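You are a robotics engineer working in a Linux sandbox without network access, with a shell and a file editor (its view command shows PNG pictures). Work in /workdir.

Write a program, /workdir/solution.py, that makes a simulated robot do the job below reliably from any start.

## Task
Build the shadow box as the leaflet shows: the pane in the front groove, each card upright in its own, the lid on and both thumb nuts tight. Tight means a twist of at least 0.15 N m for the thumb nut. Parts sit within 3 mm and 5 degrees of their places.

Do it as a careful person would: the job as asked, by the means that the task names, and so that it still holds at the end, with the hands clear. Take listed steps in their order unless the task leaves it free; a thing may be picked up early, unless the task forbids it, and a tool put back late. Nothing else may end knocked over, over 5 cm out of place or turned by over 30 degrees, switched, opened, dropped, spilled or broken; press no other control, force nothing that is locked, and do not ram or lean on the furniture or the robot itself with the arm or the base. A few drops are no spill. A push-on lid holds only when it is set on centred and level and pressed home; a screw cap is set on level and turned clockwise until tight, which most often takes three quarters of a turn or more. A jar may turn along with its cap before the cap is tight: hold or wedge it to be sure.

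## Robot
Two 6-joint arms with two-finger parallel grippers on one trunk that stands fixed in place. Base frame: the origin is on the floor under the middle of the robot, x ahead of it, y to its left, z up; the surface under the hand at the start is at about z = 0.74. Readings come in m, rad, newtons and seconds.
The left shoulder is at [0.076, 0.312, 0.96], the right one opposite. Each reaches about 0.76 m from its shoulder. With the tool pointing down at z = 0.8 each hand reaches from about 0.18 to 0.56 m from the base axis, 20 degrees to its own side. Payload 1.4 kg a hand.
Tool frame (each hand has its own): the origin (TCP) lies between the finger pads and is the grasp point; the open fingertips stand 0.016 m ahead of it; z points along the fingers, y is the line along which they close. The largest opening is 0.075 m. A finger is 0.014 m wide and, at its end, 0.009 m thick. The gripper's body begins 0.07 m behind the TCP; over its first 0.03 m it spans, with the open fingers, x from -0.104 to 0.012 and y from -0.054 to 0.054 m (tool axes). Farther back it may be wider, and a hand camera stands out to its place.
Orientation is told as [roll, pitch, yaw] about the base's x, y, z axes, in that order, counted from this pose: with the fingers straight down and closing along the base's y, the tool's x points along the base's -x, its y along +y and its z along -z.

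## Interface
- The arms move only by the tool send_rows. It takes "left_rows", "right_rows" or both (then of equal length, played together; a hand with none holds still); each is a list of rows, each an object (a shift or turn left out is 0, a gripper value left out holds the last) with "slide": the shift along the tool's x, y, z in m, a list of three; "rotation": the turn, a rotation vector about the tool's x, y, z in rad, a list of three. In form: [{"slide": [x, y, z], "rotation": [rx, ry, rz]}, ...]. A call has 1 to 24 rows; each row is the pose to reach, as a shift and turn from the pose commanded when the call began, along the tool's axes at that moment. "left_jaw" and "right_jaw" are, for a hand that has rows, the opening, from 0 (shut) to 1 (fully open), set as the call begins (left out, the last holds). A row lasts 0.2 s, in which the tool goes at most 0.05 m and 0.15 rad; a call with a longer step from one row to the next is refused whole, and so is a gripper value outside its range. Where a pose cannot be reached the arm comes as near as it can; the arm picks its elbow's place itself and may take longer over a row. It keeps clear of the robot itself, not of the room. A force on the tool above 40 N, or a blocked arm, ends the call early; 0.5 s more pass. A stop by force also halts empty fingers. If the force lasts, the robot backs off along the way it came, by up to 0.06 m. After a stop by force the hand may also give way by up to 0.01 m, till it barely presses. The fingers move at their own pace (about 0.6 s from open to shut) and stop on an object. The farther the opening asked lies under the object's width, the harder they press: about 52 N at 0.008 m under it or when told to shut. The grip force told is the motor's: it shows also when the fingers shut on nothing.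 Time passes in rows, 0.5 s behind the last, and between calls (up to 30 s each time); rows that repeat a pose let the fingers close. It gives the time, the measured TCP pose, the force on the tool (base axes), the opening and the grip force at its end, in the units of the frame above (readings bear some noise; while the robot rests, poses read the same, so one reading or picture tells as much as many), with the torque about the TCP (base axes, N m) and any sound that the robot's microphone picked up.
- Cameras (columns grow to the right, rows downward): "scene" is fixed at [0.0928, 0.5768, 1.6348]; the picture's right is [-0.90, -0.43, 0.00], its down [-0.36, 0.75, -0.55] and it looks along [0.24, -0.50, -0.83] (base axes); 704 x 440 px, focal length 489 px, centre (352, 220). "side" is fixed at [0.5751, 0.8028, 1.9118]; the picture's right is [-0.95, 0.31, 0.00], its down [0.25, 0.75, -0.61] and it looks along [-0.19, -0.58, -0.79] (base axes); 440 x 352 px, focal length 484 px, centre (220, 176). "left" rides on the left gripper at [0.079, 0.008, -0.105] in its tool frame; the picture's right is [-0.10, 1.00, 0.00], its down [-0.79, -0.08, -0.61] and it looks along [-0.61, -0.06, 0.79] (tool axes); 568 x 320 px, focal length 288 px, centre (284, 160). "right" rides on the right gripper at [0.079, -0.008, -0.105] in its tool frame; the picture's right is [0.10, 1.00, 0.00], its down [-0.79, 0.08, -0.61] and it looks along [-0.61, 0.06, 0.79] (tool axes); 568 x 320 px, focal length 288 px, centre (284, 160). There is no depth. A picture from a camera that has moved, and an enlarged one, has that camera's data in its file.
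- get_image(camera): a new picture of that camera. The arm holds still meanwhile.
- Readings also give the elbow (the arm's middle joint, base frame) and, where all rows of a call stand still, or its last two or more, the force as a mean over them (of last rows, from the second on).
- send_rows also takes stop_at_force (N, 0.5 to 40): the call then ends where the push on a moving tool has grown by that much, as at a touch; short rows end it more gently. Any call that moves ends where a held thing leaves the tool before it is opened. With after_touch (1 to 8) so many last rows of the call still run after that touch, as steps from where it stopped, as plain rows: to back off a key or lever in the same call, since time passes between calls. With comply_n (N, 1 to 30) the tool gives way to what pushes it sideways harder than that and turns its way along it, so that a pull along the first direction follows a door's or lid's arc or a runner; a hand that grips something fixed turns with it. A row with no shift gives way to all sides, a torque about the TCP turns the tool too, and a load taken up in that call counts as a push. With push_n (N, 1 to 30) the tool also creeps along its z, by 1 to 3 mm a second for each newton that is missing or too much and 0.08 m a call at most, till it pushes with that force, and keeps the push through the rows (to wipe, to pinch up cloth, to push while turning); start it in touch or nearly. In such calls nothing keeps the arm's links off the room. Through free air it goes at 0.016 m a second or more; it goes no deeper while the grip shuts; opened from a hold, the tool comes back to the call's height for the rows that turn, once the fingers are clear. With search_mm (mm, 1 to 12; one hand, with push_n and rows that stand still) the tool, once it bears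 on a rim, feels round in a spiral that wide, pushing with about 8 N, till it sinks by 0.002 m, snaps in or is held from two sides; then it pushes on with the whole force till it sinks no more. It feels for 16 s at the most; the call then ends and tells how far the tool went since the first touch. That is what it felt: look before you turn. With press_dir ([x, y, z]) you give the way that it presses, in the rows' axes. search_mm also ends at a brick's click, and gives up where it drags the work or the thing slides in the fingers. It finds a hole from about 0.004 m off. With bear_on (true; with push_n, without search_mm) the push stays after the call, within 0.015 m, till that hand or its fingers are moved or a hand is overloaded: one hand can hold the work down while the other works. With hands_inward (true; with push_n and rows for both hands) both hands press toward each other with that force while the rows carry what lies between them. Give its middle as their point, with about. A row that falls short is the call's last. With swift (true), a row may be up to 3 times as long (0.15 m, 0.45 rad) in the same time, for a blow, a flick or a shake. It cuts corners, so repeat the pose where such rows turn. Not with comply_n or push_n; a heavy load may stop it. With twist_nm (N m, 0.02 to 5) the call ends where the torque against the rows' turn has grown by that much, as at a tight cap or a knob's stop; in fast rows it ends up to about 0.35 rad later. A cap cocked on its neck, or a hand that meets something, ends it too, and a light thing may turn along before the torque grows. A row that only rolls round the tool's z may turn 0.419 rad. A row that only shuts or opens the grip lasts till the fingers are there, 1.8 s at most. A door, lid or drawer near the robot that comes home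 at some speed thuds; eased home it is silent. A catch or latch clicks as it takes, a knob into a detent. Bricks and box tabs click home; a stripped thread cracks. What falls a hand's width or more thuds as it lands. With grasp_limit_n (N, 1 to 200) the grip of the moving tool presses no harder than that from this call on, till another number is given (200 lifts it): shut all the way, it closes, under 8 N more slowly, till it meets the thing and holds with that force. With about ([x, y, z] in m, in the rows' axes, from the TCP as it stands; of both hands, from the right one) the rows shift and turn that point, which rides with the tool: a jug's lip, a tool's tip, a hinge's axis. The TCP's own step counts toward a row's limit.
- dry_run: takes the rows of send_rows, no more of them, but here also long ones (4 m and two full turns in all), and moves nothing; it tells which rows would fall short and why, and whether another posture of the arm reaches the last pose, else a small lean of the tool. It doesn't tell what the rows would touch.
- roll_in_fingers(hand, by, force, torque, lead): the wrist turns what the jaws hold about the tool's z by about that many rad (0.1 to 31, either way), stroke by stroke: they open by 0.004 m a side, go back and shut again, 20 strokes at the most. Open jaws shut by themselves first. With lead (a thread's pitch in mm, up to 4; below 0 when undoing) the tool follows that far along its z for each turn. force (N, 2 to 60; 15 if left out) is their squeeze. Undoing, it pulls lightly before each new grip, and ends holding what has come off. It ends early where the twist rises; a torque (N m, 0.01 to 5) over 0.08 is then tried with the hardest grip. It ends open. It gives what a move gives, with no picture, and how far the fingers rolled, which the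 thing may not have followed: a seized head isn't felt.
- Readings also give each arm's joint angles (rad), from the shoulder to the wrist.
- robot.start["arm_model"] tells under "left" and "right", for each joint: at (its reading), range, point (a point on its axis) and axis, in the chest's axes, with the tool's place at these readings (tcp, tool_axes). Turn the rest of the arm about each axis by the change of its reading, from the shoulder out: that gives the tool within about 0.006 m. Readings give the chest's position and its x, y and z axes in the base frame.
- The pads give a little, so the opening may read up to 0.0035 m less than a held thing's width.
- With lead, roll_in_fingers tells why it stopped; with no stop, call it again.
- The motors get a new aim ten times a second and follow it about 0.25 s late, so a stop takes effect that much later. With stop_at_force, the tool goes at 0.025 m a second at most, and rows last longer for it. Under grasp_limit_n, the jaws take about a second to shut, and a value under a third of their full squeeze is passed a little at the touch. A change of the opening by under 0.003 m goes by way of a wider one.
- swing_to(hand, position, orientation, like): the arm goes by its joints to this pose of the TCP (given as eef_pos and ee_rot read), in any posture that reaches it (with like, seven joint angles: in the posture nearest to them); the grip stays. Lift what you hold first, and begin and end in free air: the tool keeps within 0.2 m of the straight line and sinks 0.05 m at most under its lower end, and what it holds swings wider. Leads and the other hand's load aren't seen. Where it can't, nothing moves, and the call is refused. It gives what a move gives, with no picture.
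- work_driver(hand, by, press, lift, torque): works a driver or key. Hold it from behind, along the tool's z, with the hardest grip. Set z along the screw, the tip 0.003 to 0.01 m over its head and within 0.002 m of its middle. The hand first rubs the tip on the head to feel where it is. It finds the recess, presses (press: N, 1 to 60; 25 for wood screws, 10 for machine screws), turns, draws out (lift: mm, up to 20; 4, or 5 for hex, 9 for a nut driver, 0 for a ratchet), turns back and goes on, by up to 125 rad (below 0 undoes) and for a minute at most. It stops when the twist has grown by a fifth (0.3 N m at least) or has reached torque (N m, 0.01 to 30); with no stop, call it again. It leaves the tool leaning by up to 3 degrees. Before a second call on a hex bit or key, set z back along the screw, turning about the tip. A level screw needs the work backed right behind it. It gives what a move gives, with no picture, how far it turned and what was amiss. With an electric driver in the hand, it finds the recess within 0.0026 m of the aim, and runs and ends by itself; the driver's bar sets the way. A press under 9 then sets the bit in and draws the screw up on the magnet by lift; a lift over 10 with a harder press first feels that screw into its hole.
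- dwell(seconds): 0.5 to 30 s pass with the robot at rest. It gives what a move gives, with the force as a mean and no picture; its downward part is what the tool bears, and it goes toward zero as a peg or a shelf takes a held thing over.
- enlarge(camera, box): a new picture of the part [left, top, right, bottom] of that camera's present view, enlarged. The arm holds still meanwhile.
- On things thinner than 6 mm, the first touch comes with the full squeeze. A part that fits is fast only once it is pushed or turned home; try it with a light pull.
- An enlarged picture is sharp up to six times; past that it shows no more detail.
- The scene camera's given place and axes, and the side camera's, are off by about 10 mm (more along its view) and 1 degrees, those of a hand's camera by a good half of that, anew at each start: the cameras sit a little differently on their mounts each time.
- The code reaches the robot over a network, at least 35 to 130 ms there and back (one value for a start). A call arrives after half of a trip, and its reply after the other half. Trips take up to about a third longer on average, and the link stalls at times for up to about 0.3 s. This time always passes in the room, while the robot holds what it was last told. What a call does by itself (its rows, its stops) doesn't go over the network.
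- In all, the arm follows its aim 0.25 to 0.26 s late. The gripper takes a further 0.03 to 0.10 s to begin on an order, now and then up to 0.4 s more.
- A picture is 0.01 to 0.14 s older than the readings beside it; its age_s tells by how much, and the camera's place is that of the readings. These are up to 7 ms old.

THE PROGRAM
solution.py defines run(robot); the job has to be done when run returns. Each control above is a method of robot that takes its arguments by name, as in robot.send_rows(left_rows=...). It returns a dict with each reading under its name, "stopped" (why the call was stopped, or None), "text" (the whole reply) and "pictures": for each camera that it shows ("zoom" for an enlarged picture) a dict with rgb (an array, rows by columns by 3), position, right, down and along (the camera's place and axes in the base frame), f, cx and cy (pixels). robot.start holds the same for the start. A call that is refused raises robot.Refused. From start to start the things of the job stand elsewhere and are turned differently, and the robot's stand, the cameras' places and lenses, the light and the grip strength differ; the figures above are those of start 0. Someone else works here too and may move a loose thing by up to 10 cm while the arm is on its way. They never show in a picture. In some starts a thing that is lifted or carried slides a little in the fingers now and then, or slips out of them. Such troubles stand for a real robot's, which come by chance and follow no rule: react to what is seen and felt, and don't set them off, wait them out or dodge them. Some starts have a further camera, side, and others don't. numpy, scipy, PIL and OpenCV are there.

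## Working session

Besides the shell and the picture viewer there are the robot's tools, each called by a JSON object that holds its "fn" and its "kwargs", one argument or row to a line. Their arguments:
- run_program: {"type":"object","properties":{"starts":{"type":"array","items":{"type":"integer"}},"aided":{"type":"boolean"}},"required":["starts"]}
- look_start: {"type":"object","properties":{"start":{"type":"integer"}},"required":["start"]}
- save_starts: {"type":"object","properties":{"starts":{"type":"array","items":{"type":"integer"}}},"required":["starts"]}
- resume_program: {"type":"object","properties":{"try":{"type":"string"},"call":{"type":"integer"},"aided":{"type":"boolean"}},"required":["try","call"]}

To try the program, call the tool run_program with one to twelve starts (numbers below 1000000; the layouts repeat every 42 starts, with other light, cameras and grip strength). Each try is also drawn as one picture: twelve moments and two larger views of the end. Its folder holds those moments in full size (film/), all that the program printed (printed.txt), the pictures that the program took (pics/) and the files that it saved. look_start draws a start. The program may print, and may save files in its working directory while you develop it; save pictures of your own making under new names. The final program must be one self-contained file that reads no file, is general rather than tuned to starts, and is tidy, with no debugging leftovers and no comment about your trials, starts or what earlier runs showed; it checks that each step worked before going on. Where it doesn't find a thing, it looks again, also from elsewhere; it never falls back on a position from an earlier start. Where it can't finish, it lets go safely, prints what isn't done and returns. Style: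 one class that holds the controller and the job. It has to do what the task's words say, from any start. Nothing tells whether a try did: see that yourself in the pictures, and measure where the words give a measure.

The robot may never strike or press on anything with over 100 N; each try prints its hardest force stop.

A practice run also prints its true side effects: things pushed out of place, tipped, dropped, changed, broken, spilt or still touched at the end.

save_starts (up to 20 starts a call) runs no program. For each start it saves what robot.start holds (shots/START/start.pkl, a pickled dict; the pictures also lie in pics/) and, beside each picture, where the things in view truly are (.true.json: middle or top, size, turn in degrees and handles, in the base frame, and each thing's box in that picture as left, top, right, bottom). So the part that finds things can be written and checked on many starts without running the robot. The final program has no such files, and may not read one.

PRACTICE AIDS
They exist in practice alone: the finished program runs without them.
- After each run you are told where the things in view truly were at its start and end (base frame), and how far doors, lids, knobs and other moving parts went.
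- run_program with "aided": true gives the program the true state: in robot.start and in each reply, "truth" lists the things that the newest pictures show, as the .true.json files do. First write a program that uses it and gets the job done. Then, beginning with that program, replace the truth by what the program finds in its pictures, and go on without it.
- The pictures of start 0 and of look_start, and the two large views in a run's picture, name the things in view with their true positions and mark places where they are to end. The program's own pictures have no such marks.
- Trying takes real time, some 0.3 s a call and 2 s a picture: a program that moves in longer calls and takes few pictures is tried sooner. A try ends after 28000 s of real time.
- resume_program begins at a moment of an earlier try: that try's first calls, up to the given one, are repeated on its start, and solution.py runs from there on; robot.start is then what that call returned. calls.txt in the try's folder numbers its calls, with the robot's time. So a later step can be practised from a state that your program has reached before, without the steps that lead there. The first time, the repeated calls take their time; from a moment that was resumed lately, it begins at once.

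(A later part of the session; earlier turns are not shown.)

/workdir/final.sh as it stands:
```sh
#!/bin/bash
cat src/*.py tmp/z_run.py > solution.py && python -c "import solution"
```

```bash
cd /workdir && grep -n "FORCED" runs/071_start635/log.txt; awk '/FORCED/{c++} c>=1' runs/071_start635/log.txt | grep -v "^.\{10,12\}  find\|slide" | cut -c1-230 | head -120
```

```text
471:371   546s FORCED MISS
721:620  1008s FORCED MISS
371   546s FORCED MISS
377   556s GRASP first nut right [0 -0 17] tilt -0
378   558s     travel r [0.321 -0.145 0.946] left [-0.8 0.6 -1.2] room 0.37 free 44 w 44.2
384   570s   grasped True w 23.8
385   574s   roll 1.85 False w 22.9 F [1.3 1.1 0.1] T [0.01 -0.10 0.02]
391   585s   roll 1.86 False w 24.3 F [3.2 0.9 1.3] T [-0.20 0.25 0.03]
396   596s   roll 1.86 False w 24.7 F [1.1 0.7 1.4] T [0.00 -0.01 0.03]
402   607s   roll 1.87 False w 22.9 F [3.4 1.0 0.3] T [-0.25 0.22 0.06]
408   619s   roll 1.86 False w 24.4 F [2.5 0.1 4.4] T [-0.06 -0.13 0.01]
413   629s   roll 1.87 False w 24.6 F [3.8 1.3 0.3] T [-0.13 0.32 0.05]
418   640s   roll 1.86 False w 23.1 F [2.7 1.8 1.9] T [-0.22 0.25 0.03]
424   652s   roll 1.86 False w 24.6 F [1.1 1.5 0.7] T [-0.11 -0.11 0.04]
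430   663s   roll 1.86 False w 24.0 F [3.2 1.2 3.2] T [-0.04 0.29 0.00]
435   674s   roll 1.85 False w 23.0 F [0.5 1.9 0.3] T [0.07 -0.28 0.02]
441   685s   roll 1.86 False w 24.5 F [1.1 0.0 2.5] T [0.04 -0.14 0.01]
446   696s   roll 1.85 False w 24.2 F [0.6 -0.6 1.3] T [0.07 -0.25 0.05]
451   707s   roll 1.86 False w 22.8 F [-0.3 -0.1 -0.9] T [0.10 -0.10 0.04]
456   718s   roll 1.86 False w 24.3 F [0.0 -0.6 1.0] T [0.13 -0.23 0.06]
461   728s   roll 1.87 False w 24.8 F [3.0 -0.3 2.8] T [-0.12 0.24 0.04]
466   739s   roll 1.87 False w 23.1 F [3.9 1.1 -0.9] T [-0.10 0.34 0.04]
471   750s   roll 1.86 False w 24.7 F [1.7 0.8 2.8] T [-0.06 -0.04 0.03]
477   762s   ! send_rows | stopped in row 13 (right hand): the torque grew by the amount asked; the commanded pose is now the measured one
477   762s   roll 1.53 True w 23.7 F [-2.4 -0.8 -3.1] T [-0.14 0.13 0.00]
482   774s   ! send_rows | stopped in row 16 (right hand): the torque grew by the amount asked; the commanded pose is now the measured one
482   774s   TIGHTEN True [0.6 -1.1 0.5][0.2 -0.3 10.5] true [0.9 0.2 0.0] yaw 121.0 tilt 0 box [0.394, -0.107] -148.0
485   782s     travel l [0.168 -0.077 0.971] left [-0.2 0.7 -1.8] room 0.12 free 28 w 74.9
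488   782s   INSPECT first nut [0.1 0.2 0.2] true [0.7 -0.8 0.0] yaw 110.0 tilt 0 box [0.394, -0.107] -148.0
488   782s ==  before second nut real 909s cpu 148s
488   782s GRASP second nut right [-0 0 20] tilt -0
489   786s     travel r [0.286 -0.402 0.812] left [-1.0 1.1 -1.4] room 0.85 free 46 w 43.9
493   791s   grasped True w 24.0
494   794s   ! send_rows | heard: thud
494   794s SLIPPED ['second nut']
494   794s ==  slipped real 915s cpu 149s
495   794s [{'name': 'thumb nut', 'centre': [0.327, -0.15, 0.874], 'size': [0.026, 0.026, 0.014], 'yaw': 110.0, 'tilt': 0, 'foot_top_z': [0.867, 0.881]}, {'name': 'thumb nut', 'centre': [0.253, -0.406, 0.752], 'size': [0.026, 0.02
497   797s HUNT second nut
498   801s     travel r [0.284 -0.406 0.874] left [1.3 -0.9 -1.2] room 0.55 free 94 w 74.5
500   802s   SEEK second nut False
501   806s     travel l [0.200 0.200 1.000] left [-0.1 2.0 4.1] room -0.01 free 100 w 74.9
504   809s     travel r [0.200 -0.200 1.000] left [-1.5 -0.2 -0.2] room 0.10 free 100 w 74.5
506   810s   SEEK second nut True
507   814s     travel r [0.243 -0.353 0.868] left [2.2 -1.8 -0.3] room 0.50 free 63 w 74.5
510   819s     travel r [0.277 -0.402 0.878] left [-0.7 0.3 -0.7] room 0.41 free 64 w 74.5
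512   820s   REST 2 yaw 120 err [-22.8 -9.9 1.8] 87.5 tilt 90 | 0.39/36 0.33/30 0.49/44 0.42/44 0.85/86 0.52/54 0.44/52 0.37/44
512   820s GRASP second nut right [0 -0 26] tilt -0
513   832s     travel r [0.228 -0.414 0.822] left [2.1 0.6 -0.7] room 0.47 free 21 w 43.6
517   836s   grasped True w 23.0
518   839s   ! send_rows | stopped in row 7 (right hand): the held thing left the tool; the commanded pose is now the measured one
518   839s SLIPPED ['second nut']
518   839s ==  slipped real 951s cpu 163s
519   839s [{'name': 'thumb nut', 'centre': [0.327, -0.15, 0.874], 'size': [0.026, 0.026, 0.014], 'yaw': 110.0, 'tilt': 0, 'foot_top_z': [0.867, 0.881]}, {'name': 'thumb nut', 'centre': [0.25, -0.408, 0.752], 'size': [0.026, 0.026
521   841s HUNT second nut
522   844s     travel r [0.240 -0.383 0.892] left [-1.0 0.2 -0.3] room 0.45 free 43 w 74.4
524   845s   SEEK second nut False
525   846s     travel l [0.200 0.200 1.000] left [-2.4 1.1 2.3] room -0.01 free 100 w 74.9
528   849s     travel r [0.200 -0.200 1.000] left [0.0 -1.6 1.9] room 0.10 free 100 w 74.4
530   850s   SEEK second nut True
531   854s     travel r [0.237 -0.349 0.871] left [-0.3 -2.3 -0.8] room 0.49 free 61 w 74.4
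534   859s     travel r [0.271 -0.398 0.881] left [-0.0 1.1 -1.0] room 0.43 free 60 w 74.4
536   860s   REST 2 yaw 123 err [-23.2 -9.9 1.3] 87.9 tilt 90 | 0.38/35 0.29/26 0.45/41 0.43/41 0.85/87 0.47/52 0.41/50 0.34/40
536   860s GRASP second nut right [0 -0 26] tilt -0
537   872s     travel r [0.225 -0.416 0.821] left [2.5 0.7 -0.6] room 0.42 free 20 w 43.6
541   877s   grasped True w 22.8
543   883s     travel r [0.295 -0.395 0.800] left [-0.5 -2.5 2.0] room 0.66 free 34 w 22.8
550   891s HUNT second nut
551   895s     travel r [0.283 -0.408 0.874] left [0.0 1.4 -0.5] room 0.55 free 91 w 74.7
553   896s   SEEK second nut True
554   898s     travel r [0.301 -0.394 0.874] left [0.2 -0.2 -0.8] room 0.53 free 97 w 74.7
557   902s     travel r [0.324 -0.332 0.858] left [-0.7 0.6 -1.3] room 0.43 free 70 w 74.7
559   902s   REST 0 yaw -171 err [-20.6 -12.2 2.8] 34.2 tilt 0 | 0.63/55 0.70/63 0.60/54 0.52/47 0.36/38 0.51/50 0.45/53 0.36/43
559   902s ==  before second nut real 1014s cpu 184s
559   902s GRASP second nut right [0 -0 20] tilt -0
560   909s     travel r [0.300 -0.391 0.817] left [2.0 0.3 -0.3] room 0.89 free 46 w 43.7
564   914s   grasped True w 24.3
565   916s   ! send_rows | stopped in row 9 (right hand): the held thing left the tool; the commanded pose is now the measured one
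565   916s SLIPPED ['second nut']
565   916s ==  slipped real 1021s cpu 184s
566   916s [{'name': 'thumb nut', 'centre': [0.327, -0.15, 0.874], 'size': [0.026, 0.026, 0.014], 'yaw': 110.0, 'tilt': 0, 'foot_top_z': [0.867, 0.881]}, {'name': 'thumb nut', 'centre': [0.348, -0.417, 0.747], 'size': [0.026, 0.02
568   919s HUNT second nut
569   922s     travel r [0.303 -0.396 0.874] left [0.7 -1.4 -0.8] room 0.53 free 99 w 74.9
571   923s   SEEK second nut True
572   926s     travel r [0.324 -0.433 0.873] left [-0.5 0.5 1.6] room 0.50 free 66 w 74.9
575   928s     travel r [0.300 -0.354 0.859] left [1.1 0.6 0.2] room 0.72 free 64 w 74.9
577   929s   REST 3 yaw 99 err [-23.1 -13.9 1.6] 19.9 tilt 180 | 0.64/56 0.68/61 0.70/63 0.61/57 0.47/50 0.65/61 0.71/83 0.79/95
577   929s GRASP second nut right [6 0 19] tilt 30
578   940s     travel r [0.324 -0.424 0.816] left [-0.2 -0.1 -1.3] room 0.24 free 46 w 44.0
582   945s   grasped True w 22.8
584   950s     travel r [0.313 -0.346 0.799] left [2.2 1.0 0.7] room 0.40 free 24 w 22.8
586   953s   ! send_rows | stopped in row 8 (right hand): the force on the tool changed by as much as was asked; the commanded pose now lies on the row's line, as far along as the tool got
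588   956s HUNT second nut
589   960s     travel r [0.268 -0.367 0.859] left [-1.1 0.7 -0.2] room 0.47 free 50 w 74.9
591   960s   SEEK second nut True
592   963s     travel r [0.249 -0.384 0.861] left [-2.0 0.3 -0.2] room 0.44 free 50 w 74.9
595   967s     travel r [0.258 -0.324 0.867] left [0.3 -0.6 -0.0] room 0.48 free 51 w 74.9
597   968s   REST 0 yaw -170 err [-16.0 -11.7 2.4] -53.9 tilt 0 | 0.77/71 0.75/68 0.55/50 0.56/51 0.61/55 0.44/48 0.53/62 0.44/53
597   968s ==  before second nut real 1066s cpu 202s
597   968s GRASP second nut right [0 -0 20] tilt -0
598   975s     travel r [0.309 -0.353 0.817] left [1.4 0.1 -2.0] room 0.88 free 47 w 43.9
602   980s   grasped True w 24.4
604   986s     travel r [0.456 -0.080 0.931] left [-1.0 1.2 -0.2] room 0.14 free 33 w 24.4
605   991s     travel l [0.295 0.104 1.005] left [-1.1 -1.1 -0.8] room 0.76 free 78 w 74.9
608   992s   ALIGN True [0.1 1.8 40.8][-0.6 0.4 0.5] mid believed [0.2 1.9 40.8] true [0.3 0.9 40.0] tilt 0
615   998s   ALIGN True [-0.6 0.1 11.6][0.1 0.1 0.2] mid believed [-0.6 0.1 11.6] true [-0.4 0.1 11.0] tilt 1
618  1001s   ALIGN True [0.2 0.1 6.7][-0.1 1.1 -0.0] mid believed [0.3 0.1 6.7] true [0.3 -0.5 6.0] tilt 0
619  1006s     travel l [0.323 0.227 1.084] left [0.7 -0.5 -0.8] room 0.54 free 100 w 74.9
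620  1008s FORCED MISS
624  1015s   ! send_rows | stops so far: 1, the hardest at 40 N stopped in row 1 (right hand): the force on the tool passed its limit at 40 N (the readings are from after the stop); the commanded pose is now the measured one
627  1019s GRASP second nut right [-0 0 17] tilt -0
628  1021s     travel r [0.471 -0.077 0.891] left [-10.6 -5.9 1.6] room 0.07 free -3 w 44.2
636  1033s   grasped False w 44.2
638  1035s GRASP second nut right [-0 0 17] tilt -0
639  1036s     travel r [0.459 -0.080 0.912] left [-10.5 -6.1 3.0] room 0.08 free 1 w 44.2
647  1045s   grasped False w 44.2
649  1047s GRASP second nut right [-0 0 17] tilt -0
650  1048s     travel r [0.457 -0.080 0.915] left [-8.5 -3.1 3.3] room 0.09 free 3 w 44.2
656  1053s   grasped False w 44.2
658  1055s HUNT second nut
659  1059s     travel r [0.444 -0.046 0.951] left [18.4 10.3 3.3] room 0.18 free 49 w 74.9
661  1060s   SEEK second nut False
662  1064s     travel l [0.200 0.200 1.000] left [-4.3 2.2 0.1] room -0.01 free 100 w 74.9
```

```bash
cd /workdir && sed -n '716,790p' runs/071_start635/log.txt | cut -c1-200; grep -n "def sight" -A14 src/h_sight.py; grep -n "def settle" -A16 src/g_motion.py; grep -n "def raised" -A10 src/*.py
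```

```text
618  1001s   find box [618] share 0.74 n 108 [0.2 -0.0 -0.7][0.1 -0.0 0.2] 0.3s
618  1001s   find right [618, 617] share 0.67 n 107 [0.0 -0.0 0.2][0.1 -1.3 -0.0] 0.1s
618  1001s   ALIGN True [0.2 0.1 6.7][-0.1 1.1 -0.0] mid believed [0.3 0.1 6.7] true [0.3 -0.5 6.0] tilt 0
619  1006s     travel l [0.323 0.227 1.084] left [0.7 -0.5 -0.8] room 0.54 free 100 w 74.9
620  1008s     slide r [0.2 0.0 -2.0] left [0.4 0.9 1.8][0.1 -0.4 0.2] F [4.3 1.4 3.5] w 24.4
620  1008s FORCED MISS
623  1014s     slide r [5.9 -2.2 0.4] left [43.3 -14.6 -10.1][3.7 11.7 -0.4] F [-2.7 -1.0 -1.2] w 40.3
624  1015s   ! send_rows | stops so far: 1, the hardest at 40 N stopped in row 1 (right hand): the force on the tool passed its limit at 40 N (the readings are from after the stop); the commanded pose
624  1015s     slide r [-41.8 -21.2 0.4] left [34.1 -10.9 -45.7][2.4 8.3 -0.2] F [-12.5 -7.6 -2.9] w 40.3
627  1019s     slide r [0.0 0.0 0.0] left [1.3 -0.4 1.0][0.1 0.4 -0.0] F [-3.3 -1.8 -0.1] w 44.2
627  1019s GRASP second nut right [-0 0 17] tilt -0
628  1021s     travel r [0.471 -0.077 0.891] left [-10.6 -5.9 1.6] room 0.07 free -3 w 44.2
629  1021s   find box [629] share 0.19 n 36 [-3.1 0.5 -2.3][0.1 0.3 0.2] 0.3s
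629  1021s   find box [629] share 0.61 n 99 [10.4 -3.9 1.8][-0.4 0.4 0.2] 0.9s
631  1026s   find box [631] share 0.19 n 36 [-1.3 1.1 -2.0][0.3 0.3 -0.0] 0.3s
631  1026s   find box [631] share 0.60 n 98 [9.3 -4.0 2.6][-0.4 0.6 0.1] 1.0s
632  1030s     slide r [-20.6 -8.0 29.8] left [15.3 -11.7 -1.7][3.0 3.7 -0.0] F [-5.3 -1.9 -2.1] w 44.2
633  1030s     slide r [-18.1 -6.9 0.0] left [14.6 -12.3 -4.3][2.8 3.4 -0.0] F [2.4 1.2 -0.6] w 44.2
634  1031s     slide r [-17.7 -7.9 2.7] left [13.6 -10.9 -4.2][2.7 3.0 -0.0] F [3.6 1.3 -0.8] w 44.2
635  1032s     slide r [-16.3 -6.8 2.8] left [14.0 -12.7 -3.3][3.0 3.3 -0.0] F [-3.6 -1.6 -2.7] w 44.2
636  1033s     slide r [0.0 0.0 6.9] left [10.2 -9.4 -2.8][2.3 2.4 0.0] F [3.3 2.1 -0.9] w 44.2
636  1033s   grasped False w 44.2
638  1035s     slide r [0.0 0.0 7.5] left [20.4 -18.6 -1.6][4.6 4.9 0.1] F [-3.9 -1.2 -2.2] w 44.2
638  1035s GRASP second nut right [-0 0 17] tilt -0
639  1036s     travel r [0.459 -0.080 0.912] left [-10.5 -6.1 3.0] room 0.08 free 1 w 44.2
640  1036s   find box [640] share 0.02 n 5 [-2.8 0.7 -3.5][0.4 -0.2 -1.4] 0.4s
640  1036s   find box [640] share 0.53 n 90 [16.9 -2.6 -7.7][-0.2 -1.7 0.4] 0.8s
642  1041s   find box [642] share 0.67 n 133 [1.9 -0.3 0.1][0.2 0.0 -0.1] 0.3s
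643  1042s     slide r [-6.5 -3.6 8.3] left [7.1 -7.5 -1.9][1.7 1.7 -0.0] F [4.3 2.4 -1.0] w 44.2
644  1043s     slide r [-9.0 -5.2 1.4] left [7.7 -6.2 -1.7][1.7 1.7 -0.2] F [-3.1 -2.4 -1.7] w 44.2
645  1044s     slide r [-9.2 -3.8 1.2] left [7.9 -6.4 -1.7][1.7 1.7 -0.2] F [-3.0 -1.8 -1.7] w 44.2
646  1044s     slide r [-9.4 -3.9 1.3] left [7.9 -6.4 -1.7][1.7 1.7 -0.2] F [-1.8 -1.0 -1.6] w 44.2
647  1045s     slide r [0.0 0.0 4.6] left [4.5 -3.3 0.3][0.9 1.3 0.0] F [1.1 0.0 -0.4] w 44.2
647  1045s   grasped False w 44.2
649  1047s     slide r [0.0 0.0 5.0] left [10.3 -7.9 -0.2][2.1 2.4 -0.1] F [-6.5 -3.0 -1.9] w 44.2
649  1047s GRASP second nut right [-0 0 17] tilt -0
650  1048s     travel r [0.457 -0.080 0.915] left [-8.5 -3.1 3.3] room 0.09 free 3 w 44.2
651  1048s   find box [651] share 0.68 n 132 [-0.1 -0.4 0.1][0.0 -0.0 -0.1] 0.3s
652  1049s     slide r [-8.6 -2.6 6.8] left [8.0 -7.0 -3.0][1.6 1.8 0.0] F [2.6 0.9 -0.2] w 44.2
653  1050s     slide r [-9.7 -4.5 2.5] left [8.0 -7.0 -3.0][1.6 1.8 0.0] F [1.6 1.0 -0.4] w 44.2
654  1051s     slide r [-9.7 -4.5 2.5] left [10.3 -9.1 -0.9][2.2 2.5 0.0] F [-6.2 -4.2 -2.8] w 44.2
655  1052s     slide r [-12.5 -5.8 0.1] left [10.8 -9.5 -0.3][2.3 2.6 0.0] F [-5.1 -2.8 -3.1] w 44.2
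656  1053s     slide r [0.0 0.0 4.6] left [8.4 -7.0 -1.1][1.6 2.0 0.0] F [-5.1 -3.1 -2.1] w 44.2
656  1053s   grasped False w 44.2
658  1055s     slide r [0.0 0.0 5.0] left [2.4 -2.1 -0.0][0.8 0.9 0.0] F [-4.9 -3.0 -1.9] w 44.2
658  1055s HUNT second nut
659  1059s     travel r [0.444 -0.046 0.951] left [18.4 10.3 3.3] room 0.18 free 49 w 74.9
661  1060s   find second nut [661] share 0.00 n 0 [-20.0 112.8 0.0][-0.0 0.0 0.0] 0.1s
661  1060s   find second nut [661] share 0.00 n 0 [-20.0 112.8 0.0][-0.0 0.0 0.0] 0.0s
661  1060s   SEEK second nut False
662  1064s     travel l [0.200 0.200 1.000] left [-4.3 2.2 0.1] room -0.01 free 100 w 74.9
665  1068s     travel r [0.200 -0.200 1.000] left [15.6 5.8 -6.2] room 0.10 free 100 w 74.9
667  1069s   find second nut [661, 664, 667] share 0.00 n 0 [-20.8 113.2 0.0][-0.0 0.0 0.0] 0.3s
667  1069s   find second nut [661] share 0.01 n 0 [-20.7 113.2 0.0][-0.0 0.0 0.0] 0.0s
667  1069s   find second nut [664] share 0.00 n 0 [-20.8 113.2 0.0][-0.0 0.0 0.0] 0.0s
667  1069s   find second nut [667] share 0.00 n 0 [-20.8 113.2 0.0][-0.0 0.0 0.0] 0.0s
667  1069s   SEEK second nut False
668  1071s     travel l [0.360 0.200 1.000] left [1.8 -1.8 0.0] room 0.08 free 100 w 74.9
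671  1074s     travel r [0.360 -0.200 1.000] left [13.2 1.2 -2.3] room 0.19 free 100 w 74.9
673  1075s   find second nut 5 share 0.00 n 0 [-20.8 113.2 0.0][-0.0 0.0 0.0] 0.5s
673  1075s   find second nut [661] share 0.01 n 0 [-20.7 113.2 0.0][-0.0 0.0 0.0] 0.0s
673  1075s   find second nut [664] share 0.00 n 0 [-20.8 113.2 0.0][-0.0 0.0 0.0] 0.0s
673  1075s   find second nut [667] share 0.00 n 0 [-20.8 113.2 0.0][-0.0 0.0 0.0] 0.0s
673  1075s   find second nut [670] share 0.00 n 0 [-20.8 113.2 0.0][-0.0 0.0 0.0] 0.0s
673  1075s   find second nut [673] share 0.00 n 0 [-20.8 113.2 0.0][-0.0 0.0 0.0] 0.0s
673  1075s   SEEK second nut False
674  1078s     travel l [0.280 0.300 1.000] left [-0.7 0.7 1.1] room 0.08 free 100 w 74.9
677  1082s     travel r [0.280 -0.300 1.000] left [4.5 2.9 -2.3] room 0.18 free 100 w 74.9
679  1082s   find second nut 7 share 0.00 n 0 [-14.3 111.3 0.0][0.0 0.0 0.0] 0.8s
679  1082s   find second nut [661] share 0.00 n 0 [-14.3 111.3 0.0][0.0 0.0 0.0] 0.1s
679  1082s   find second nut [664] share 0.00 n 0 [-14.3 111.3 0.0][0.0 0.0 0.0] 0.0s
679  1082s   find second nut [667] share 0.00 n 0 [-14.3 111.3 0.0][0.0 0.0 0.0] 0.0s
679  1082s   find second nut [670] share 0.00 n 0 [-14.3 111.3 0.0][0.0 0.0 0.0] 0.0s
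679  1082s   find second nut [673] share 0.00 n 0 [-14.3 111.3 0.0][0.0 0.0 0.0] 0.0s
679  1082s   find second nut [676] share 0.00 n 0 [-14.3 111.3 0.0][0.0 0.0 0.0] 0.0s
264:    def sight(self, hand, name):
265-        """Locates a thing from where the hand is. If it seems displaced, the arm first gets time to come to rest."""
266-        found = self.refind(name, [self.look(hand)])
267-        if trusted(found) and gap(found.pose, self.pose(name))[0] < 8 * MM:
268-            self.put(name, found.pose)
269-            return True
270-        self.play(hand, [self.aim[hand]] * 15)
271-        return self.locate(name, [self.look(hand)])
272-
273-    def hunt(self, name, strict=True):
274-        """Looks for a thing that is not seen at its place: closely, then from one overview after another."""
275-        views, places = self.look_closely(name), list(OVERVIEWS)
276-        while not (views and self.seek(name, views, strict)):
277-            if not places:
278-                raise Stuck(f'the {name} was not found again')
170:    def settle(self, hand, goal, within=1.5 * MM, **options):
171-        """Corrects the aim till the soft arm rests at the goal. False if it is stopped, or stays well off."""
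172-        for _ in range(4):
173-            distance, angle = gap(self.tool(hand), goal)
174-            if distance < within and angle < 7 * within:
175-                break
176-            if not self.slide(hand, goal, **options):
177-                return False
178-        return gap(self.tool(hand), goal)[0] < 2.5 * within
179-
180-    def route(self, hand, joints, opening=None, wanted=0.03):
181-        """A dense way through joint space to these angles, and whether it is free."""
182-        free = self.space(hand, max(opening or 0, self.opening(hand)))
183-
184-        def space(angles):
185-            return np.minimum(free(angles), 0.3 * self.reach(hand, link_poses(hand, angles)[2])[1])
186-
src/g_motion.py:204:    def raised(self, hand, tool, height):
src/g_motion.py-205-        """The tool pose lifted as far toward that height as the arm reaches, if need be on a slant."""
src/g_motion.py-206-        inward = shoulder(hand)[:2, 3] - tool[:2, 3]
src/g_motion.py-207-        slant, up = grid((0, 0.08, 0.16, -0.2, -0.4), np.linspace(0, height, 25)).T
src/g_motion.py-208-        goals = shift(*np.outer(inward / np.linalg.norm(inward), slant * up), up) @ tool
src/g_motion.py-209-        room = np.minimum.accumulate(self.reach(hand, goals)[1].reshape(-1, 25), axis=1).ravel()
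src/g_motion.py-210-        return goals[np.argmax(np.where(room >= min(0.08, room[0]), up - np.maximum(0.1 * slant, -0.02 * slant), -1))]
src/g_motion.py-211-
src/g_motion.py-212-    def rise(self, hand, height, **options):
src/g_motion.py-213-        return self.slide(hand, self.raised(hand, self.tool(hand), height), **options)
src/g_motion.py-214-
```

```bash
cd /workdir && ./final.sh && cp solution.py tmp/final_072.py && awk 'length>120' solution.py | wc -l && grep -c "pickle\|Debug\|truth" solution.py; tail -8 solution.py
```

```text
0
0
            with suppress(Stuck):
                if self.family(hand):
                    self.lay_down(hand, self.taken[hand].pose)
            self.park(hand)


def run(robot):
    ShadowBoxBuilder(robot).build()
```

{"fn": "run_program", "kwargs": {
  "starts": [672,676,680,684,688,692,696,700,704,708]
}}

```text
start 672: the program ran to its end; ended at 1226 s after 719 calls; force stops 0; side effects: none; picture: runs/072_start672/film.png
truly, at the start (base frame, m): box frame middle [0.474, 0.015, 0.808], turned 128.0 degrees; front pane middle [0.363, -0.226, 0.796], turned -91.0 degrees; snow card middle [0.453, 0.22, 0.796], turned -87.0 degrees; fir card middle [0.411, -0.227, 0.796], turned -91.0 degrees; village card middle [0.405, 0.217, 0.796], turned -87.0 degrees; hill card middle [0.459, -0.228, 0.796], turned -91.0 degrees; mountain card middle [0.501, 0.223, 0.796], turned -87.0 degrees; sky card middle [0.507, -0.229, 0.796], turned -91.0 degrees; backing card middle [0.549, 0.225, 0.796], turned -87.0 degrees; frame lid middle [0.288, 0.184, 0.753], turned -95.0 degrees; thumb nut middle [0.337, -0.088, 0.747], turned 95.0 degrees; thumb nut middle [0.305, -0.281, 0.747], turned -4.0 degrees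; ribbon reel middle [0.335, 0.555, 0.749], turned -80.0 degrees; red mailer right inner wall middle [0.343, 0.685, 0.741], turned to -0.0 degrees (shut 90.0, open 0.0); card holder middle [0.435, -0.228, 0.754], turned -91.0 degrees; red mailer right wall top middle [0.343, 0.715, 0.741], turned to -0.0 degrees (shut 90.0, open 0.0)
truly, at the end (base frame, m): box frame middle [0.438, 0.029, 0.808], turned 94.0 degrees; front pane middle [0.48, 0.031, 0.808], turned -85.0 degrees; snow card middle [0.468, 0.031, 0.808], turned -85.0 degrees; fir card middle [0.457, 0.031, 0.808], turned -85.0 degrees; village card middle [0.445, 0.029, 0.808], turned -86.0 degrees; hill card middle [0.433, 0.028, 0.808], turned -85.0 degrees; mountain card middle [0.421, 0.028, 0.808], turned -86.0 degrees; sky card middle [0.408, 0.027, 0.808], turned -86.0 degrees; backing card middle [0.396, 0.025, 0.808], turned -85.0 degrees; frame lid middle [0.439, 0.028, 0.872], turned -85.0 degrees; thumb nut middle [0.432, 0.109, 0.874], turned -161.0 degrees; thumb nut middle [0.445, -0.051, 0.874], turned 178.0 degrees; card holder middle [0.477, 0.221, 0.754], turned -87.0 degrees; ribbon reel middle [0.335, 0.555, 0.749], turned -80.0 degrees
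truly, parts that move: red mailer right inner wall turns from 90 (shut) to 0 (open) degrees: -0 at the start, -0 to -0 on the way, -0 at the end; red mailer right wall top turns from 90 (shut) to 0 (open) degrees: -0 at the start, -0 to -0 on the way, -0 at the end

start 676: the program ran to its end; ended at 1122 s after 626 calls; force stops 0; side effects: none; picture: runs/072_start676/film.png
truly, at the start (base frame, m): box frame middle [0.442, -0.026, 0.808], turned 91.0 degrees; front pane middle [0.47, -0.284, 0.796], turned -78.0 degrees; snow card middle [0.547, 0.203, 0.796], turned -97.0 degrees; fir card middle [0.517, -0.275, 0.796], turned -78.0 degrees; village card middle [0.5, 0.209, 0.796], turned -97.0 degrees; hill card middle [0.564, -0.265, 0.796], turned -78.0 degrees; mountain card middle [0.595, 0.197, 0.796], turned -97.0 degrees; sky card middle [0.611, -0.255, 0.796], turned -78.0 degrees; backing card middle [0.643, 0.191, 0.796], turned -97.0 degrees; frame lid middle [0.359, 0.229, 0.753], turned -97.0 degrees; thumb nut middle [0.283, -0.085, 0.747], turned 65.0 degrees; thumb nut middle [0.291, -0.163, 0.747], turned 71.0 degrees; card holder middle [0.54, -0.27, 0.754], turned -78.0 degrees; card holder middle [0.571, 0.2, 0.754], turned -97.0 degrees
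truly, at the end (base frame, m): box frame middle [0.443, -0.025, 0.808], turned 91.0 degrees; front pane middle [0.485, -0.023, 0.808], turned 91.0 degrees; snow card middle [0.473, -0.025, 0.808], turned -89.0 degrees; fir card middle [0.461, -0.024, 0.808], turned 91.0 degrees; village card middle [0.449, -0.026, 0.808], turned -89.0 degrees; hill card middle [0.436, -0.025, 0.808], turned 91.0 degrees; mountain card middle [0.424, -0.025, 0.808], turned -89.0 degrees; sky card middle [0.413, -0.025, 0.808], turned 91.0 degrees; backing card middle [0.4, -0.027, 0.808], turned -89.0 degrees; frame lid middle [0.443, -0.024, 0.872], turned -89.0 degrees; thumb nut middle [0.444, -0.105, 0.874], turned -94.0 degrees; thumb nut middle [0.441, 0.055, 0.874], turned -81.0 degrees; card holder middle [0.532, 0.208, 0.754], turned -73.0 degrees; ribbon reel middle [0.385, 0.555, 0.749], turned -80.0 degrees

start 680: the program ran to its end; ended at 1067 s after 603 calls; force stops 0; side effects: none; picture: runs/072_start680/film.png
truly, at the start (base frame, m): box frame middle [0.464, -0.136, 0.808], turned 59.0 degrees; front pane middle [0.393, -0.437, 0.796], turned -79.0 degrees; snow card middle [0.442, 0.081, 0.796], turned -77.0 degrees; fir card middle [0.44, -0.429, 0.796], turned -79.0 degrees; village card middle [0.395, 0.07, 0.796], turned -77.0 degrees; hill card middle [0.488, -0.42, 0.796], turned -79.0 degrees; mountain card middle [0.489, 0.092, 0.796], turned -77.0 degrees; sky card middle [0.535, -0.411, 0.796], turned -79.0 degrees; backing card middle [0.535, 0.103, 0.796], turned -77.0 degrees; frame lid middle [0.275, 0.093, 0.753], turned -86.0 degrees; thumb nut middle [0.238, -0.314, 0.747], turned 65.0 degrees; thumb nut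 middle [0.409, -0.297, 0.747], turned -137.0 degrees; ribbon reel middle [0.335, 0.405, 0.749], turned -80.0 degrees; red mailer right inner wall middle [0.343, 0.535, 0.741], turned to -0.0 degrees (shut 90.0, open 0.0); red mailer right wall top middle [0.343, 0.565, 0.741], turned to -0.0 degrees (shut 90.0, open 0.0); red mailer right outer wall middle [0.343, 0.596, 0.741], turned to -0.0 degrees (shut 90.0, open 0.0)
truly, at the end (base frame, m): box frame middle [0.4, -0.119, 0.808], turned 91.0 degrees; front pane middle [0.441, -0.118, 0.808], turned 91.0 degrees; snow card middle [0.43, -0.118, 0.808], turned -89.0 degrees; fir card middle [0.418, -0.118, 0.808], turned 91.0 degrees; village card middle [0.406, -0.119, 0.808], turned -89.0 degrees; hill card middle [0.394, -0.118, 0.808], turned 91.0 degrees; mountain card middle [0.382, -0.119, 0.808], turned -89.0 degrees; sky card middle [0.37, -0.12, 0.808], turned 91.0 degrees; backing card middle [0.358, -0.119, 0.808], turned -89.0 degrees; frame lid middle [0.399, -0.118, 0.872], turned -89.0 degrees; thumb nut middle [0.399, -0.039, 0.874], turned 56.0 degrees; thumb nut middle [0.401, -0.199, 0.874], turned 148.0 degrees; ribbon reel middle [0.335, 0.405, 0.749], turned -80.0 degrees; card holder middle [0.463, 0.086, 0.754], turned -77.0 degrees
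truly, parts that move: red mailer right inner wall turns from 90 (shut) to 0 (open) degrees: -0 at the start, -0 to -0 on the way, -0 at the end; red mailer right wall top turns from 90 (shut) to 0 (open) degrees: -0 at the start, -0 to -0 on the way, -0 at the end; red mailer right outer wall turns from 90 (shut) to 0 (open) degrees: -0 at the start, -0 to -0 on the way, -0 at the end

start 684: the program ran to its end; ended at 1264 s after 674 calls; force stops 0; side effects: none; picture: runs/072_start684/film.png
truly, at the start (base frame, m): box frame middle [0.318, -0.064, 0.808], turned -8.0 degrees; front pane middle [0.317, -0.261, 0.796], turned -92.0 degrees; snow card middle [0.406, 0.118, 0.796], turned -115.0 degrees; fir card middle [0.365, -0.263, 0.796], turned -92.0 degrees; village card middle [0.362, 0.138, 0.796], turned -115.0 degrees; hill card middle [0.413, -0.264, 0.796], turned -92.0 degrees; mountain card middle [0.449, 0.098, 0.796], turned -115.0 degrees; sky card middle [0.461, -0.265, 0.796], turned -92.0 degrees; backing card middle [0.493, 0.078, 0.796], turned -115.0 degrees; frame lid middle [0.239, 0.22, 0.753], turned -91.0 degrees; thumb nut middle [0.255, -0.252, 0.747], turned 119.0 degrees; ribbon reel middle [0.285, 0.555, 0.749], turned -80.0 degrees; card holder middle [0.389, -0.263, 0.754], turned -92.0 degrees; red mailer right inner wall middle [0.293, 0.685, 0.741], turned to -0.0 degrees (shut 90.0, open 0.0); card holder middle [0.428, 0.108, 0.754], turned -115.0 degrees; red mailer right wall top middle [0.293, 0.715, 0.741], turned to -0.0 degrees (shut 90.0, open 0.0)
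truly, at the end (base frame, m): box frame middle [0.284, -0.029, 0.808], turned -77.0 degrees; front pane middle [0.243, -0.039, 0.808], turned -77.0 degrees; snow card middle [0.255, -0.036, 0.808], turned -77.0 degrees; fir card middle [0.267, -0.033, 0.808], turned -77.0 degrees; village card middle [0.279, -0.031, 0.808], turned -77.0 degrees; hill card middle [0.29, -0.029, 0.808], turned -77.0 degrees; mountain card middle [0.302, -0.025, 0.808], turned -77.0 degrees; sky card middle [0.313, -0.024, 0.808], turned -77.0 degrees; backing card middle [0.325, -0.021, 0.808], turned -77.0 degrees; frame lid middle [0.284, -0.028, 0.872], turned 103.0 degrees; thumb nut middle [0.302, -0.107, 0.874], turned 20.0 degrees; thumb nut middle [0.266, 0.049, 0.874], turned -24.0 degrees; card holder middle [0.426, 0.109, 0.754], turned -115.0 degrees; card holder middle [0.388, -0.263, 0.754], turned -92.0 degrees; ribbon reel middle [0.285, 0.555, 0.749], turned -80.0 degrees
truly, parts that move: red mailer right inner wall turns from 90 (shut) to 0 (open) degrees: -0 at the start, -0 to -0 on the way, -0 at the end; red mailer right wall top turns from 90 (shut) to 0 (open) degrees: -0 at the start, -0 to -0 on the way, -0 at the end

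start 688: the program ran to its end; ended at 1061 s after 574 calls; force stops 0; side effects: none; picture: runs/072_start688/film.png
truly, at the start (base frame, m): box frame middle [0.294, -0.062, 0.808], turned 164.0 degrees; front pane middle [0.342, -0.267, 0.796], turned -119.0 degrees; snow card middle [0.449, 0.21, 0.796], turned -126.0 degrees; fir card middle [0.384, -0.29, 0.796], turned -119.0 degrees; village card middle [0.41, 0.238, 0.796], turned -126.0 degrees; hill card middle [0.426, -0.314, 0.796], turned -119.0 degrees; mountain card middle [0.488, 0.182, 0.796], turned -126.0 degrees; sky card middle [0.468, -0.337, 0.796], turned -119.0 degrees; backing card middle [0.527, 0.154, 0.796], turned -126.0 degrees; frame lid middle [0.278, 0.138, 0.753], turned -98.0 degrees; thumb nut middle [0.231, -0.211, 0.747], turned 86.0 degrees; thumb nut middle [0.21, -0.331, 0.747], turned 153.0 degrees; ribbon reel middle [0.285, 0.505, 0.749], turned -80.0 degrees; card holder middle [0.405, -0.302, 0.754], turned -119.0 degrees; red mailer right inner wall middle [0.293, 0.635, 0.741], turned to -0.0 degrees (shut 90.0, open 0.0); red mailer right wall top middle [0.293, 0.665, 0.741], turned to -0.0 degrees (shut 90.0, open 0.0)
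truly, at the end (base frame, m): box frame middle [0.294, -0.06, 0.808], turned 165.0 degrees; front pane middle [0.306, -0.019, 0.808], turned 165.0 degrees; snow card middle [0.303, -0.031, 0.808], turned 165.0 degrees; fir card middle [0.299, -0.043, 0.808], turned 165.0 degrees; village card middle [0.295, -0.054, 0.808], turned 165.0 degrees; hill card middle [0.293, -0.066, 0.808], turned 165.0 degrees; mountain card middle [0.29, -0.078, 0.808], turned 165.0 degrees; sky card middle [0.287, -0.089, 0.808], turned 165.0 degrees; backing card middle [0.283, -0.1, 0.808], turned 165.0 degrees; frame lid middle [0.294, -0.059, 0.872], turned -15.0 degrees; thumb nut middle [0.371, -0.081, 0.874], turned -126.0 degrees; thumb nut middle [0.217, -0.039, 0.874], turned 151.0 degrees; card holder middle [0.405, -0.303, 0.754], turned -120.0 degrees; card holder middle [0.468, 0.196, 0.754], turned -125.0 degrees; ribbon reel middle [0.285, 0.505, 0.749], turned -80.0 degrees
truly, parts that move: red mailer right inner wall turns from 90 (shut) to 0 (open) degrees: -0 at the start, -0 to -0 on the way, -0 at the end; red mailer right wall top turns from 90 (shut) to 0 (open) degrees: -0 at the start, -0 to -0 on the way, -0 at the end

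start 692: the program ran to its end; ended at 1051 s after 575 calls; force stops 0; side effects: none; picture: runs/072_start692/film.png
truly, at the start (base frame, m): box frame middle [0.425, -0.199, 0.808], turned -167.0 degrees; front pane middle [0.494, -0.405, 0.796], turned -85.0 degrees; snow card middle [0.504, 0.094, 0.796], turned -63.0 degrees; fir card middle [0.542, -0.401, 0.796], turned -85.0 degrees; village card middle [0.461, 0.073, 0.796], turned -63.0 degrees; hill card middle [0.59, -0.397, 0.796], turned -85.0 degrees; mountain card middle [0.546, 0.116, 0.796], turned -63.0 degrees; sky card middle [0.638, -0.393, 0.796], turned -85.0 degrees; backing card middle [0.589, 0.138, 0.796], turned -63.0 degrees; frame lid middle [0.321, 0.097, 0.753], turned -91.0 degrees; thumb nut middle [0.394, -0.355, 0.747], turned 111.0 degrees; thumb nut middle [0.356, -0.424, 0.747], turned 116.0 degrees; ribbon reel middle [0.385, 0.405, 0.749], turned -80.0 degrees; red mailer right inner wall middle [0.393, 0.535, 0.741], turned to -0.0 degrees (shut 90.0, open 0.0); red mailer right wall top middle [0.393, 0.565, 0.741], turned to -0.0 degrees (shut 90.0, open 0.0); red mailer right front ear middle [0.315, 0.604, 0.741], turned to -0.0 degrees (shut 90.0, open 0.0)
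truly, at the end (base frame, m): box frame middle [0.364, -0.13, 0.808], turned 89.0 degrees; front pane middle [0.406, -0.131, 0.808], turned 89.0 degrees; snow card middle [0.394, -0.131, 0.808], turned -91.0 degrees; fir card middle [0.382, -0.131, 0.808], turned 89.0 degrees; village card middle [0.37, -0.131, 0.808], turned -91.0 degrees; hill card middle [0.358, -0.13, 0.808], turned 89.0 degrees; mountain card middle [0.346, -0.13, 0.808], turned -91.0 degrees; sky card middle [0.334, -0.128, 0.808], turned 89.0 degrees; backing card middle [0.322, -0.129, 0.808], turned -91.0 degrees; frame lid middle [0.363, -0.129, 0.872], turned -91.0 degrees; thumb nut middle [0.366, -0.05, 0.874], turned 136.0 degrees; thumb nut middle [0.362, -0.21, 0.874], turned 154.0 degrees; ribbon reel middle [0.385, 0.405, 0.749], turned -80.0 degrees; card holder middle [0.525, 0.105, 0.754], turned -63.0 degrees; red mailer right inner wall middle [0.393, 0.535, 0.741], turned to -0.0 degrees (shut 90.0, open 0.0)
truly, parts that move: red mailer right inner wall turns from 90 (shut) to 0 (open) degrees: -0 at the start, -0 to -0 on the way, -0 at the end; red mailer right wall top turns from 90 (shut) to 0 (open) degrees: -0 at the start, -0 to -0 on the way, -0 at the end; red mailer right front ear turns from 90 (shut) to 0 (open) degrees: -0 at the start, -0 to -0 on the way, -0 at the end

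start 696: the program ran to its end; ended at 1141 s after 615 calls; force stops 0; side effects: none; picture: runs/072_start696/film.png
truly, at the start (base frame, m): box frame middle [0.407, -0.109, 0.808], turned 138.0 degrees; front pane middle [0.368, -0.31, 0.796], turned -101.0 degrees; snow card middle [0.448, 0.133, 0.796], turned -84.0 degrees; fir card middle [0.415, -0.319, 0.796], turned -101.0 degrees; village card middle [0.401, 0.128, 0.796], turned -84.0 degrees; hill card middle [0.462, -0.328, 0.796], turned -101.0 degrees; mountain card middle [0.496, 0.138, 0.796], turned -84.0 degrees; sky card middle [0.509, -0.337, 0.796], turned -101.0 degrees; backing card middle [0.544, 0.142, 0.796], turned -84.0 degrees; frame lid middle [0.275, 0.141, 0.753], turned -95.0 degrees; thumb nut middle [0.261, -0.306, 0.747], turned -33.0 degrees; thumb nut middle [0.31, -0.359, 0.747], turned 83.0 degrees; ribbon reel middle [0.335, 0.455, 0.749], turned -80.0 degrees; red mailer right inner wall middle [0.343, 0.585, 0.741], turned to -0.0 degrees (shut 90.0, open 0.0); card holder middle [0.439, -0.324, 0.754], turned -101.0 degrees; red mailer right wall top middle [0.343, 0.615, 0.741], turned to -0.0 degrees (shut 90.0, open 0.0)
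truly, at the end (base frame, m): box frame middle [0.408, -0.108, 0.808], turned 138.0 degrees; front pane middle [0.436, -0.077, 0.808], turned 138.0 degrees; snow card middle [0.427, -0.085, 0.808], turned -41.0 degrees; fir card middle [0.42, -0.095, 0.808], turned 138.0 degrees; village card middle [0.411, -0.103, 0.808], turned -42.0 degrees; hill card middle [0.404, -0.113, 0.808], turned 138.0 degrees; mountain card middle [0.395, -0.12, 0.808], turned -41.0 degrees; sky card middle [0.388, -0.131, 0.808], turned 139.0 degrees; backing card middle [0.38, -0.14, 0.808], turned -42.0 degrees; frame lid middle [0.407, -0.108, 0.872], turned -42.0 degrees; thumb nut middle [0.348, -0.055, 0.874], turned -114.0 degrees; thumb nut middle [0.467, -0.161, 0.874], turned -23.0 degrees; card holder middle [0.471, 0.135, 0.754], turned -84.0 degrees; ribbon reel middle [0.335, 0.455, 0.749], turned -80.0 degrees; red mailer right inner wall middle [0.343, 0.585, 0.741], turned to -0.0 degrees (shut 90.0, open 0.0)
truly, parts that move: red mailer right inner wall turns from 90 (shut) to 0 (open) degrees: -0 at the start, -0 to -0 on the way, -0 at the end; red mailer right wall top turns from 90 (shut) to 0 (open) degrees: -0 at the start, -0 to -0 on the way, -0 at the end

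start 700: the program ran to its end; ended at 1277 s after 790 calls; force stops 0; side effects: none; picture: runs/072_start700/film.png
truly, at the start (base frame, m): box frame middle [0.506, -0.072, 0.808], turned -17.0 degrees; front pane middle [0.436, -0.348, 0.796], turned -73.0 degrees; snow card middle [0.5, 0.192, 0.796], turned -73.0 degrees; fir card middle [0.482, -0.335, 0.796], turned -73.0 degrees; village card middle [0.454, 0.179, 0.796], turned -73.0 degrees; hill card middle [0.528, -0.321, 0.796], turned -73.0 degrees; mountain card middle [0.546, 0.206, 0.796], turned -73.0 degrees; sky card middle [0.574, -0.307, 0.796], turned -73.0 degrees; backing card middle [0.592, 0.22, 0.796], turned -73.0 degrees; frame lid middle [0.33, 0.155, 0.753], turned -93.0 degrees; thumb nut middle [0.361, -0.109, 0.747], turned 122.0 degrees; thumb nut middle [0.309, -0.326, 0.747], turned 54.0 degrees; ribbon reel middle [0.385, 0.505, 0.749], turned -80.0 degrees; red mailer right inner wall middle [0.393, 0.635, 0.741], turned to -0.0 degrees (shut 90.0, open 0.0); red mailer right wall top middle [0.393, 0.665, 0.741], turned to -0.0 degrees (shut 90.0, open 0.0); red mailer right front ear middle [0.315, 0.704, 0.741], turned to -0.0 degrees (shut 90.0, open 0.0)
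truly, at the end (base frame, m): box frame middle [0.462, 0.005, 0.808], turned -88.0 degrees; front pane middle [0.42, 0.003, 0.808], turned 92.0 degrees; snow card middle [0.432, 0.004, 0.808], turned -88.0 degrees; fir card middle [0.445, 0.004, 0.808], turned 92.0 degrees; village card middle [0.456, 0.005, 0.808], turned -88.0 degrees; hill card middle [0.469, 0.006, 0.808], turned 92.0 degrees; mountain card middle [0.481, 0.005, 0.808], turned -88.0 degrees; sky card middle [0.492, 0.006, 0.808], turned 92.0 degrees; backing card middle [0.504, 0.007, 0.808], turned -88.0 degrees; frame lid middle [0.463, 0.005, 0.872], turned -88.0 degrees; thumb nut middle [0.459, 0.085, 0.874], turned 43.0 degrees; thumb nut middle [0.465, -0.075, 0.874], turned 143.0 degrees; card holder middle [0.523, 0.199, 0.754], turned -73.0 degrees; ribbon reel middle [0.385, 0.505, 0.749], turned -80.0 degrees
truly, parts that move: red mailer right inner wall turns from 90 (shut) to 0 (open) degrees: -0 at the start, -0 to -0 on the way, -0 at the end; red mailer right wall top turns from 90 (shut) to 0 (open) degrees: -0 at the start, -0 to -0 on the way, -0 at the end; red mailer right front ear turns from 90 (shut) to 0 (open) degrees: -0 at the start, -0 to -0 on the way, -0 at the end

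start 704: the program ran to its end; ended at 1142 s after 693 calls; force stops 0; side effects: none; picture: runs/072_start704/film.png
truly, at the start (base frame, m): box frame middle [0.381, -0.105, 0.808], turned 47.0 degrees; front pane middle [0.441, -0.302, 0.796], turned -112.0 degrees; snow card middle [0.468, 0.14, 0.796], turned -119.0 degrees; fir card middle [0.485, -0.32, 0.796], turned -112.0 degrees; village card middle [0.426, 0.164, 0.796], turned -119.0 degrees; hill card middle [0.53, -0.338, 0.796], turned -112.0 degrees; mountain card middle [0.509, 0.117, 0.796], turned -119.0 degrees; sky card middle [0.574, -0.357, 0.796], turned -112.0 degrees; backing card middle [0.551, 0.093, 0.796], turned -119.0 degrees; frame lid middle [0.295, 0.11, 0.753], turned -90.0 degrees; thumb nut middle [0.233, -0.188, 0.747], turned -64.0 degrees; thumb nut middle [0.271, -0.307, 0.747], turned 78.0 degrees; ribbon reel middle [0.335, 0.455, 0.749], turned -80.0 degrees; red mailer right inner wall middle [0.343, 0.585, 0.741], turned to -0.0 degrees (shut 90.0, open 0.0); red mailer right wall top middle [0.343, 0.615, 0.741], turned to -0.0 degrees (shut 90.0, open 0.0); red mailer right outer wall middle [0.343, 0.646, 0.741], turned to -0.0 degrees (shut 90.0, open 0.0)
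truly, at the end (base frame, m): box frame middle [0.382, -0.105, 0.808], turned 46.0 degrees; front pane middle [0.412, -0.135, 0.808], turned -134.0 degrees; snow card middle [0.404, -0.127, 0.808], turned -134.0 degrees; fir card middle [0.395, -0.118, 0.808], turned -134.0 degrees; village card middle [0.387, -0.11, 0.808], turned -134.0 degrees; hill card middle [0.379, -0.101, 0.808], turned -134.0 degrees; mountain card middle [0.369, -0.094, 0.808], turned -134.0 degrees; sky card middle [0.361, -0.085, 0.808], turned -134.0 degrees; backing card middle [0.353, -0.077, 0.808], turned -134.0 degrees; frame lid middle [0.381, -0.105, 0.872], turned 46.0 degrees; thumb nut middle [0.438, -0.048, 0.874], turned 95.0 degrees; thumb nut middle [0.327, -0.163, 0.874], turned 84.0 degrees; card holder middle [0.488, 0.129, 0.754], turned -119.0 degrees; ribbon reel middle [0.335, 0.455, 0.749], turned -80.0 degrees
truly, parts that move: red mailer right inner wall turns from 90 (shut) to 0 (open) degrees: -0 at the start, -0 to -0 on the way, -0 at the end; red mailer right wall top turns from 90 (shut) to 0 (open) degrees: -0 at the start, -0 to -0 on the way, -0 at the end; red mailer right outer wall turns from 90 (shut) to 0 (open) degrees: -0 at the start, -0 to -0 on the way, -0 at the end

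start 708: the program ran to its end; ended at 1244 s after 708 calls; force stops 4, the hardest at 40 N; side effects: none; picture: runs/072_start708/film.png
truly, at the start (base frame, m): box frame middle [0.424, -0.112, 0.808], turned 68.0 degrees; front pane middle [0.4, -0.382, 0.796], turned -82.0 degrees; snow card middle [0.481, 0.131, 0.796], turned -89.0 degrees; fir card middle [0.447, -0.375, 0.796], turned -82.0 degrees; village card middle [0.433, 0.13, 0.796], turned -89.0 degrees; hill card middle [0.495, -0.368, 0.796], turned -82.0 degrees; mountain card middle [0.529, 0.133, 0.796], turned -89.0 degrees; sky card middle [0.542, -0.361, 0.796], turned -82.0 degrees; backing card middle [0.577, 0.134, 0.796], turned -89.0 degrees; frame lid middle [0.29, 0.117, 0.753], turned -89.0 degrees; thumb nut middle [0.238, -0.232, 0.747], turned 97.0 degrees; thumb nut middle [0.336, -0.358, 0.747], turned -60.0 degrees; ribbon reel middle [0.335, 0.455, 0.749], turned -80.0 degrees; red mailer right inner wall middle [0.343, 0.585, 0.741], turned to -0.0 degrees (shut 90.0, open 0.0); red mailer right wall top middle [0.343, 0.615, 0.741], turned to -0.0 degrees (shut 90.0, open 0.0); red mailer right outer wall middle [0.343, 0.646, 0.741], turned to -0.0 degrees (shut 90.0, open 0.0)
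truly, at the end (base frame, m): box frame middle [0.414, -0.113, 0.808], turned 89.0 degrees; front pane middle [0.456, -0.115, 0.808], turned 89.0 degrees; snow card middle [0.444, -0.115, 0.808], turned -91.0 degrees; fir card middle [0.432, -0.114, 0.808], turned 89.0 degrees; village card middle [0.42, -0.114, 0.808], turned -91.0 degrees; hill card middle [0.408, -0.113, 0.808], turned 89.0 degrees; mountain card middle [0.396, -0.113, 0.808], turned -91.0 degrees; sky card middle [0.384, -0.112, 0.808], turned 89.0 degrees; backing card middle [0.373, -0.113, 0.808], turned -91.0 degrees; frame lid middle [0.415, -0.112, 0.872], turned -91.0 degrees; thumb nut middle [0.416, -0.033, 0.874], turned 112.0 degrees; thumb nut middle [0.413, -0.193, 0.874], turned -28.0 degrees
truly, parts that move: red mailer right inner wall turns from 90 (shut) to 0 (open) degrees: -0 at the start, -0 to -0 on the way, -0 at the end; red mailer right wall top turns from 90 (shut) to 0 (open) degrees: -0 at the start, -0 to -0 on the way, -0 at the end; red mailer right outer wall turns from 90 (shut) to 0 (open) degrees: -0 at the start, -0 to -0 on the way, -0 at the end
```

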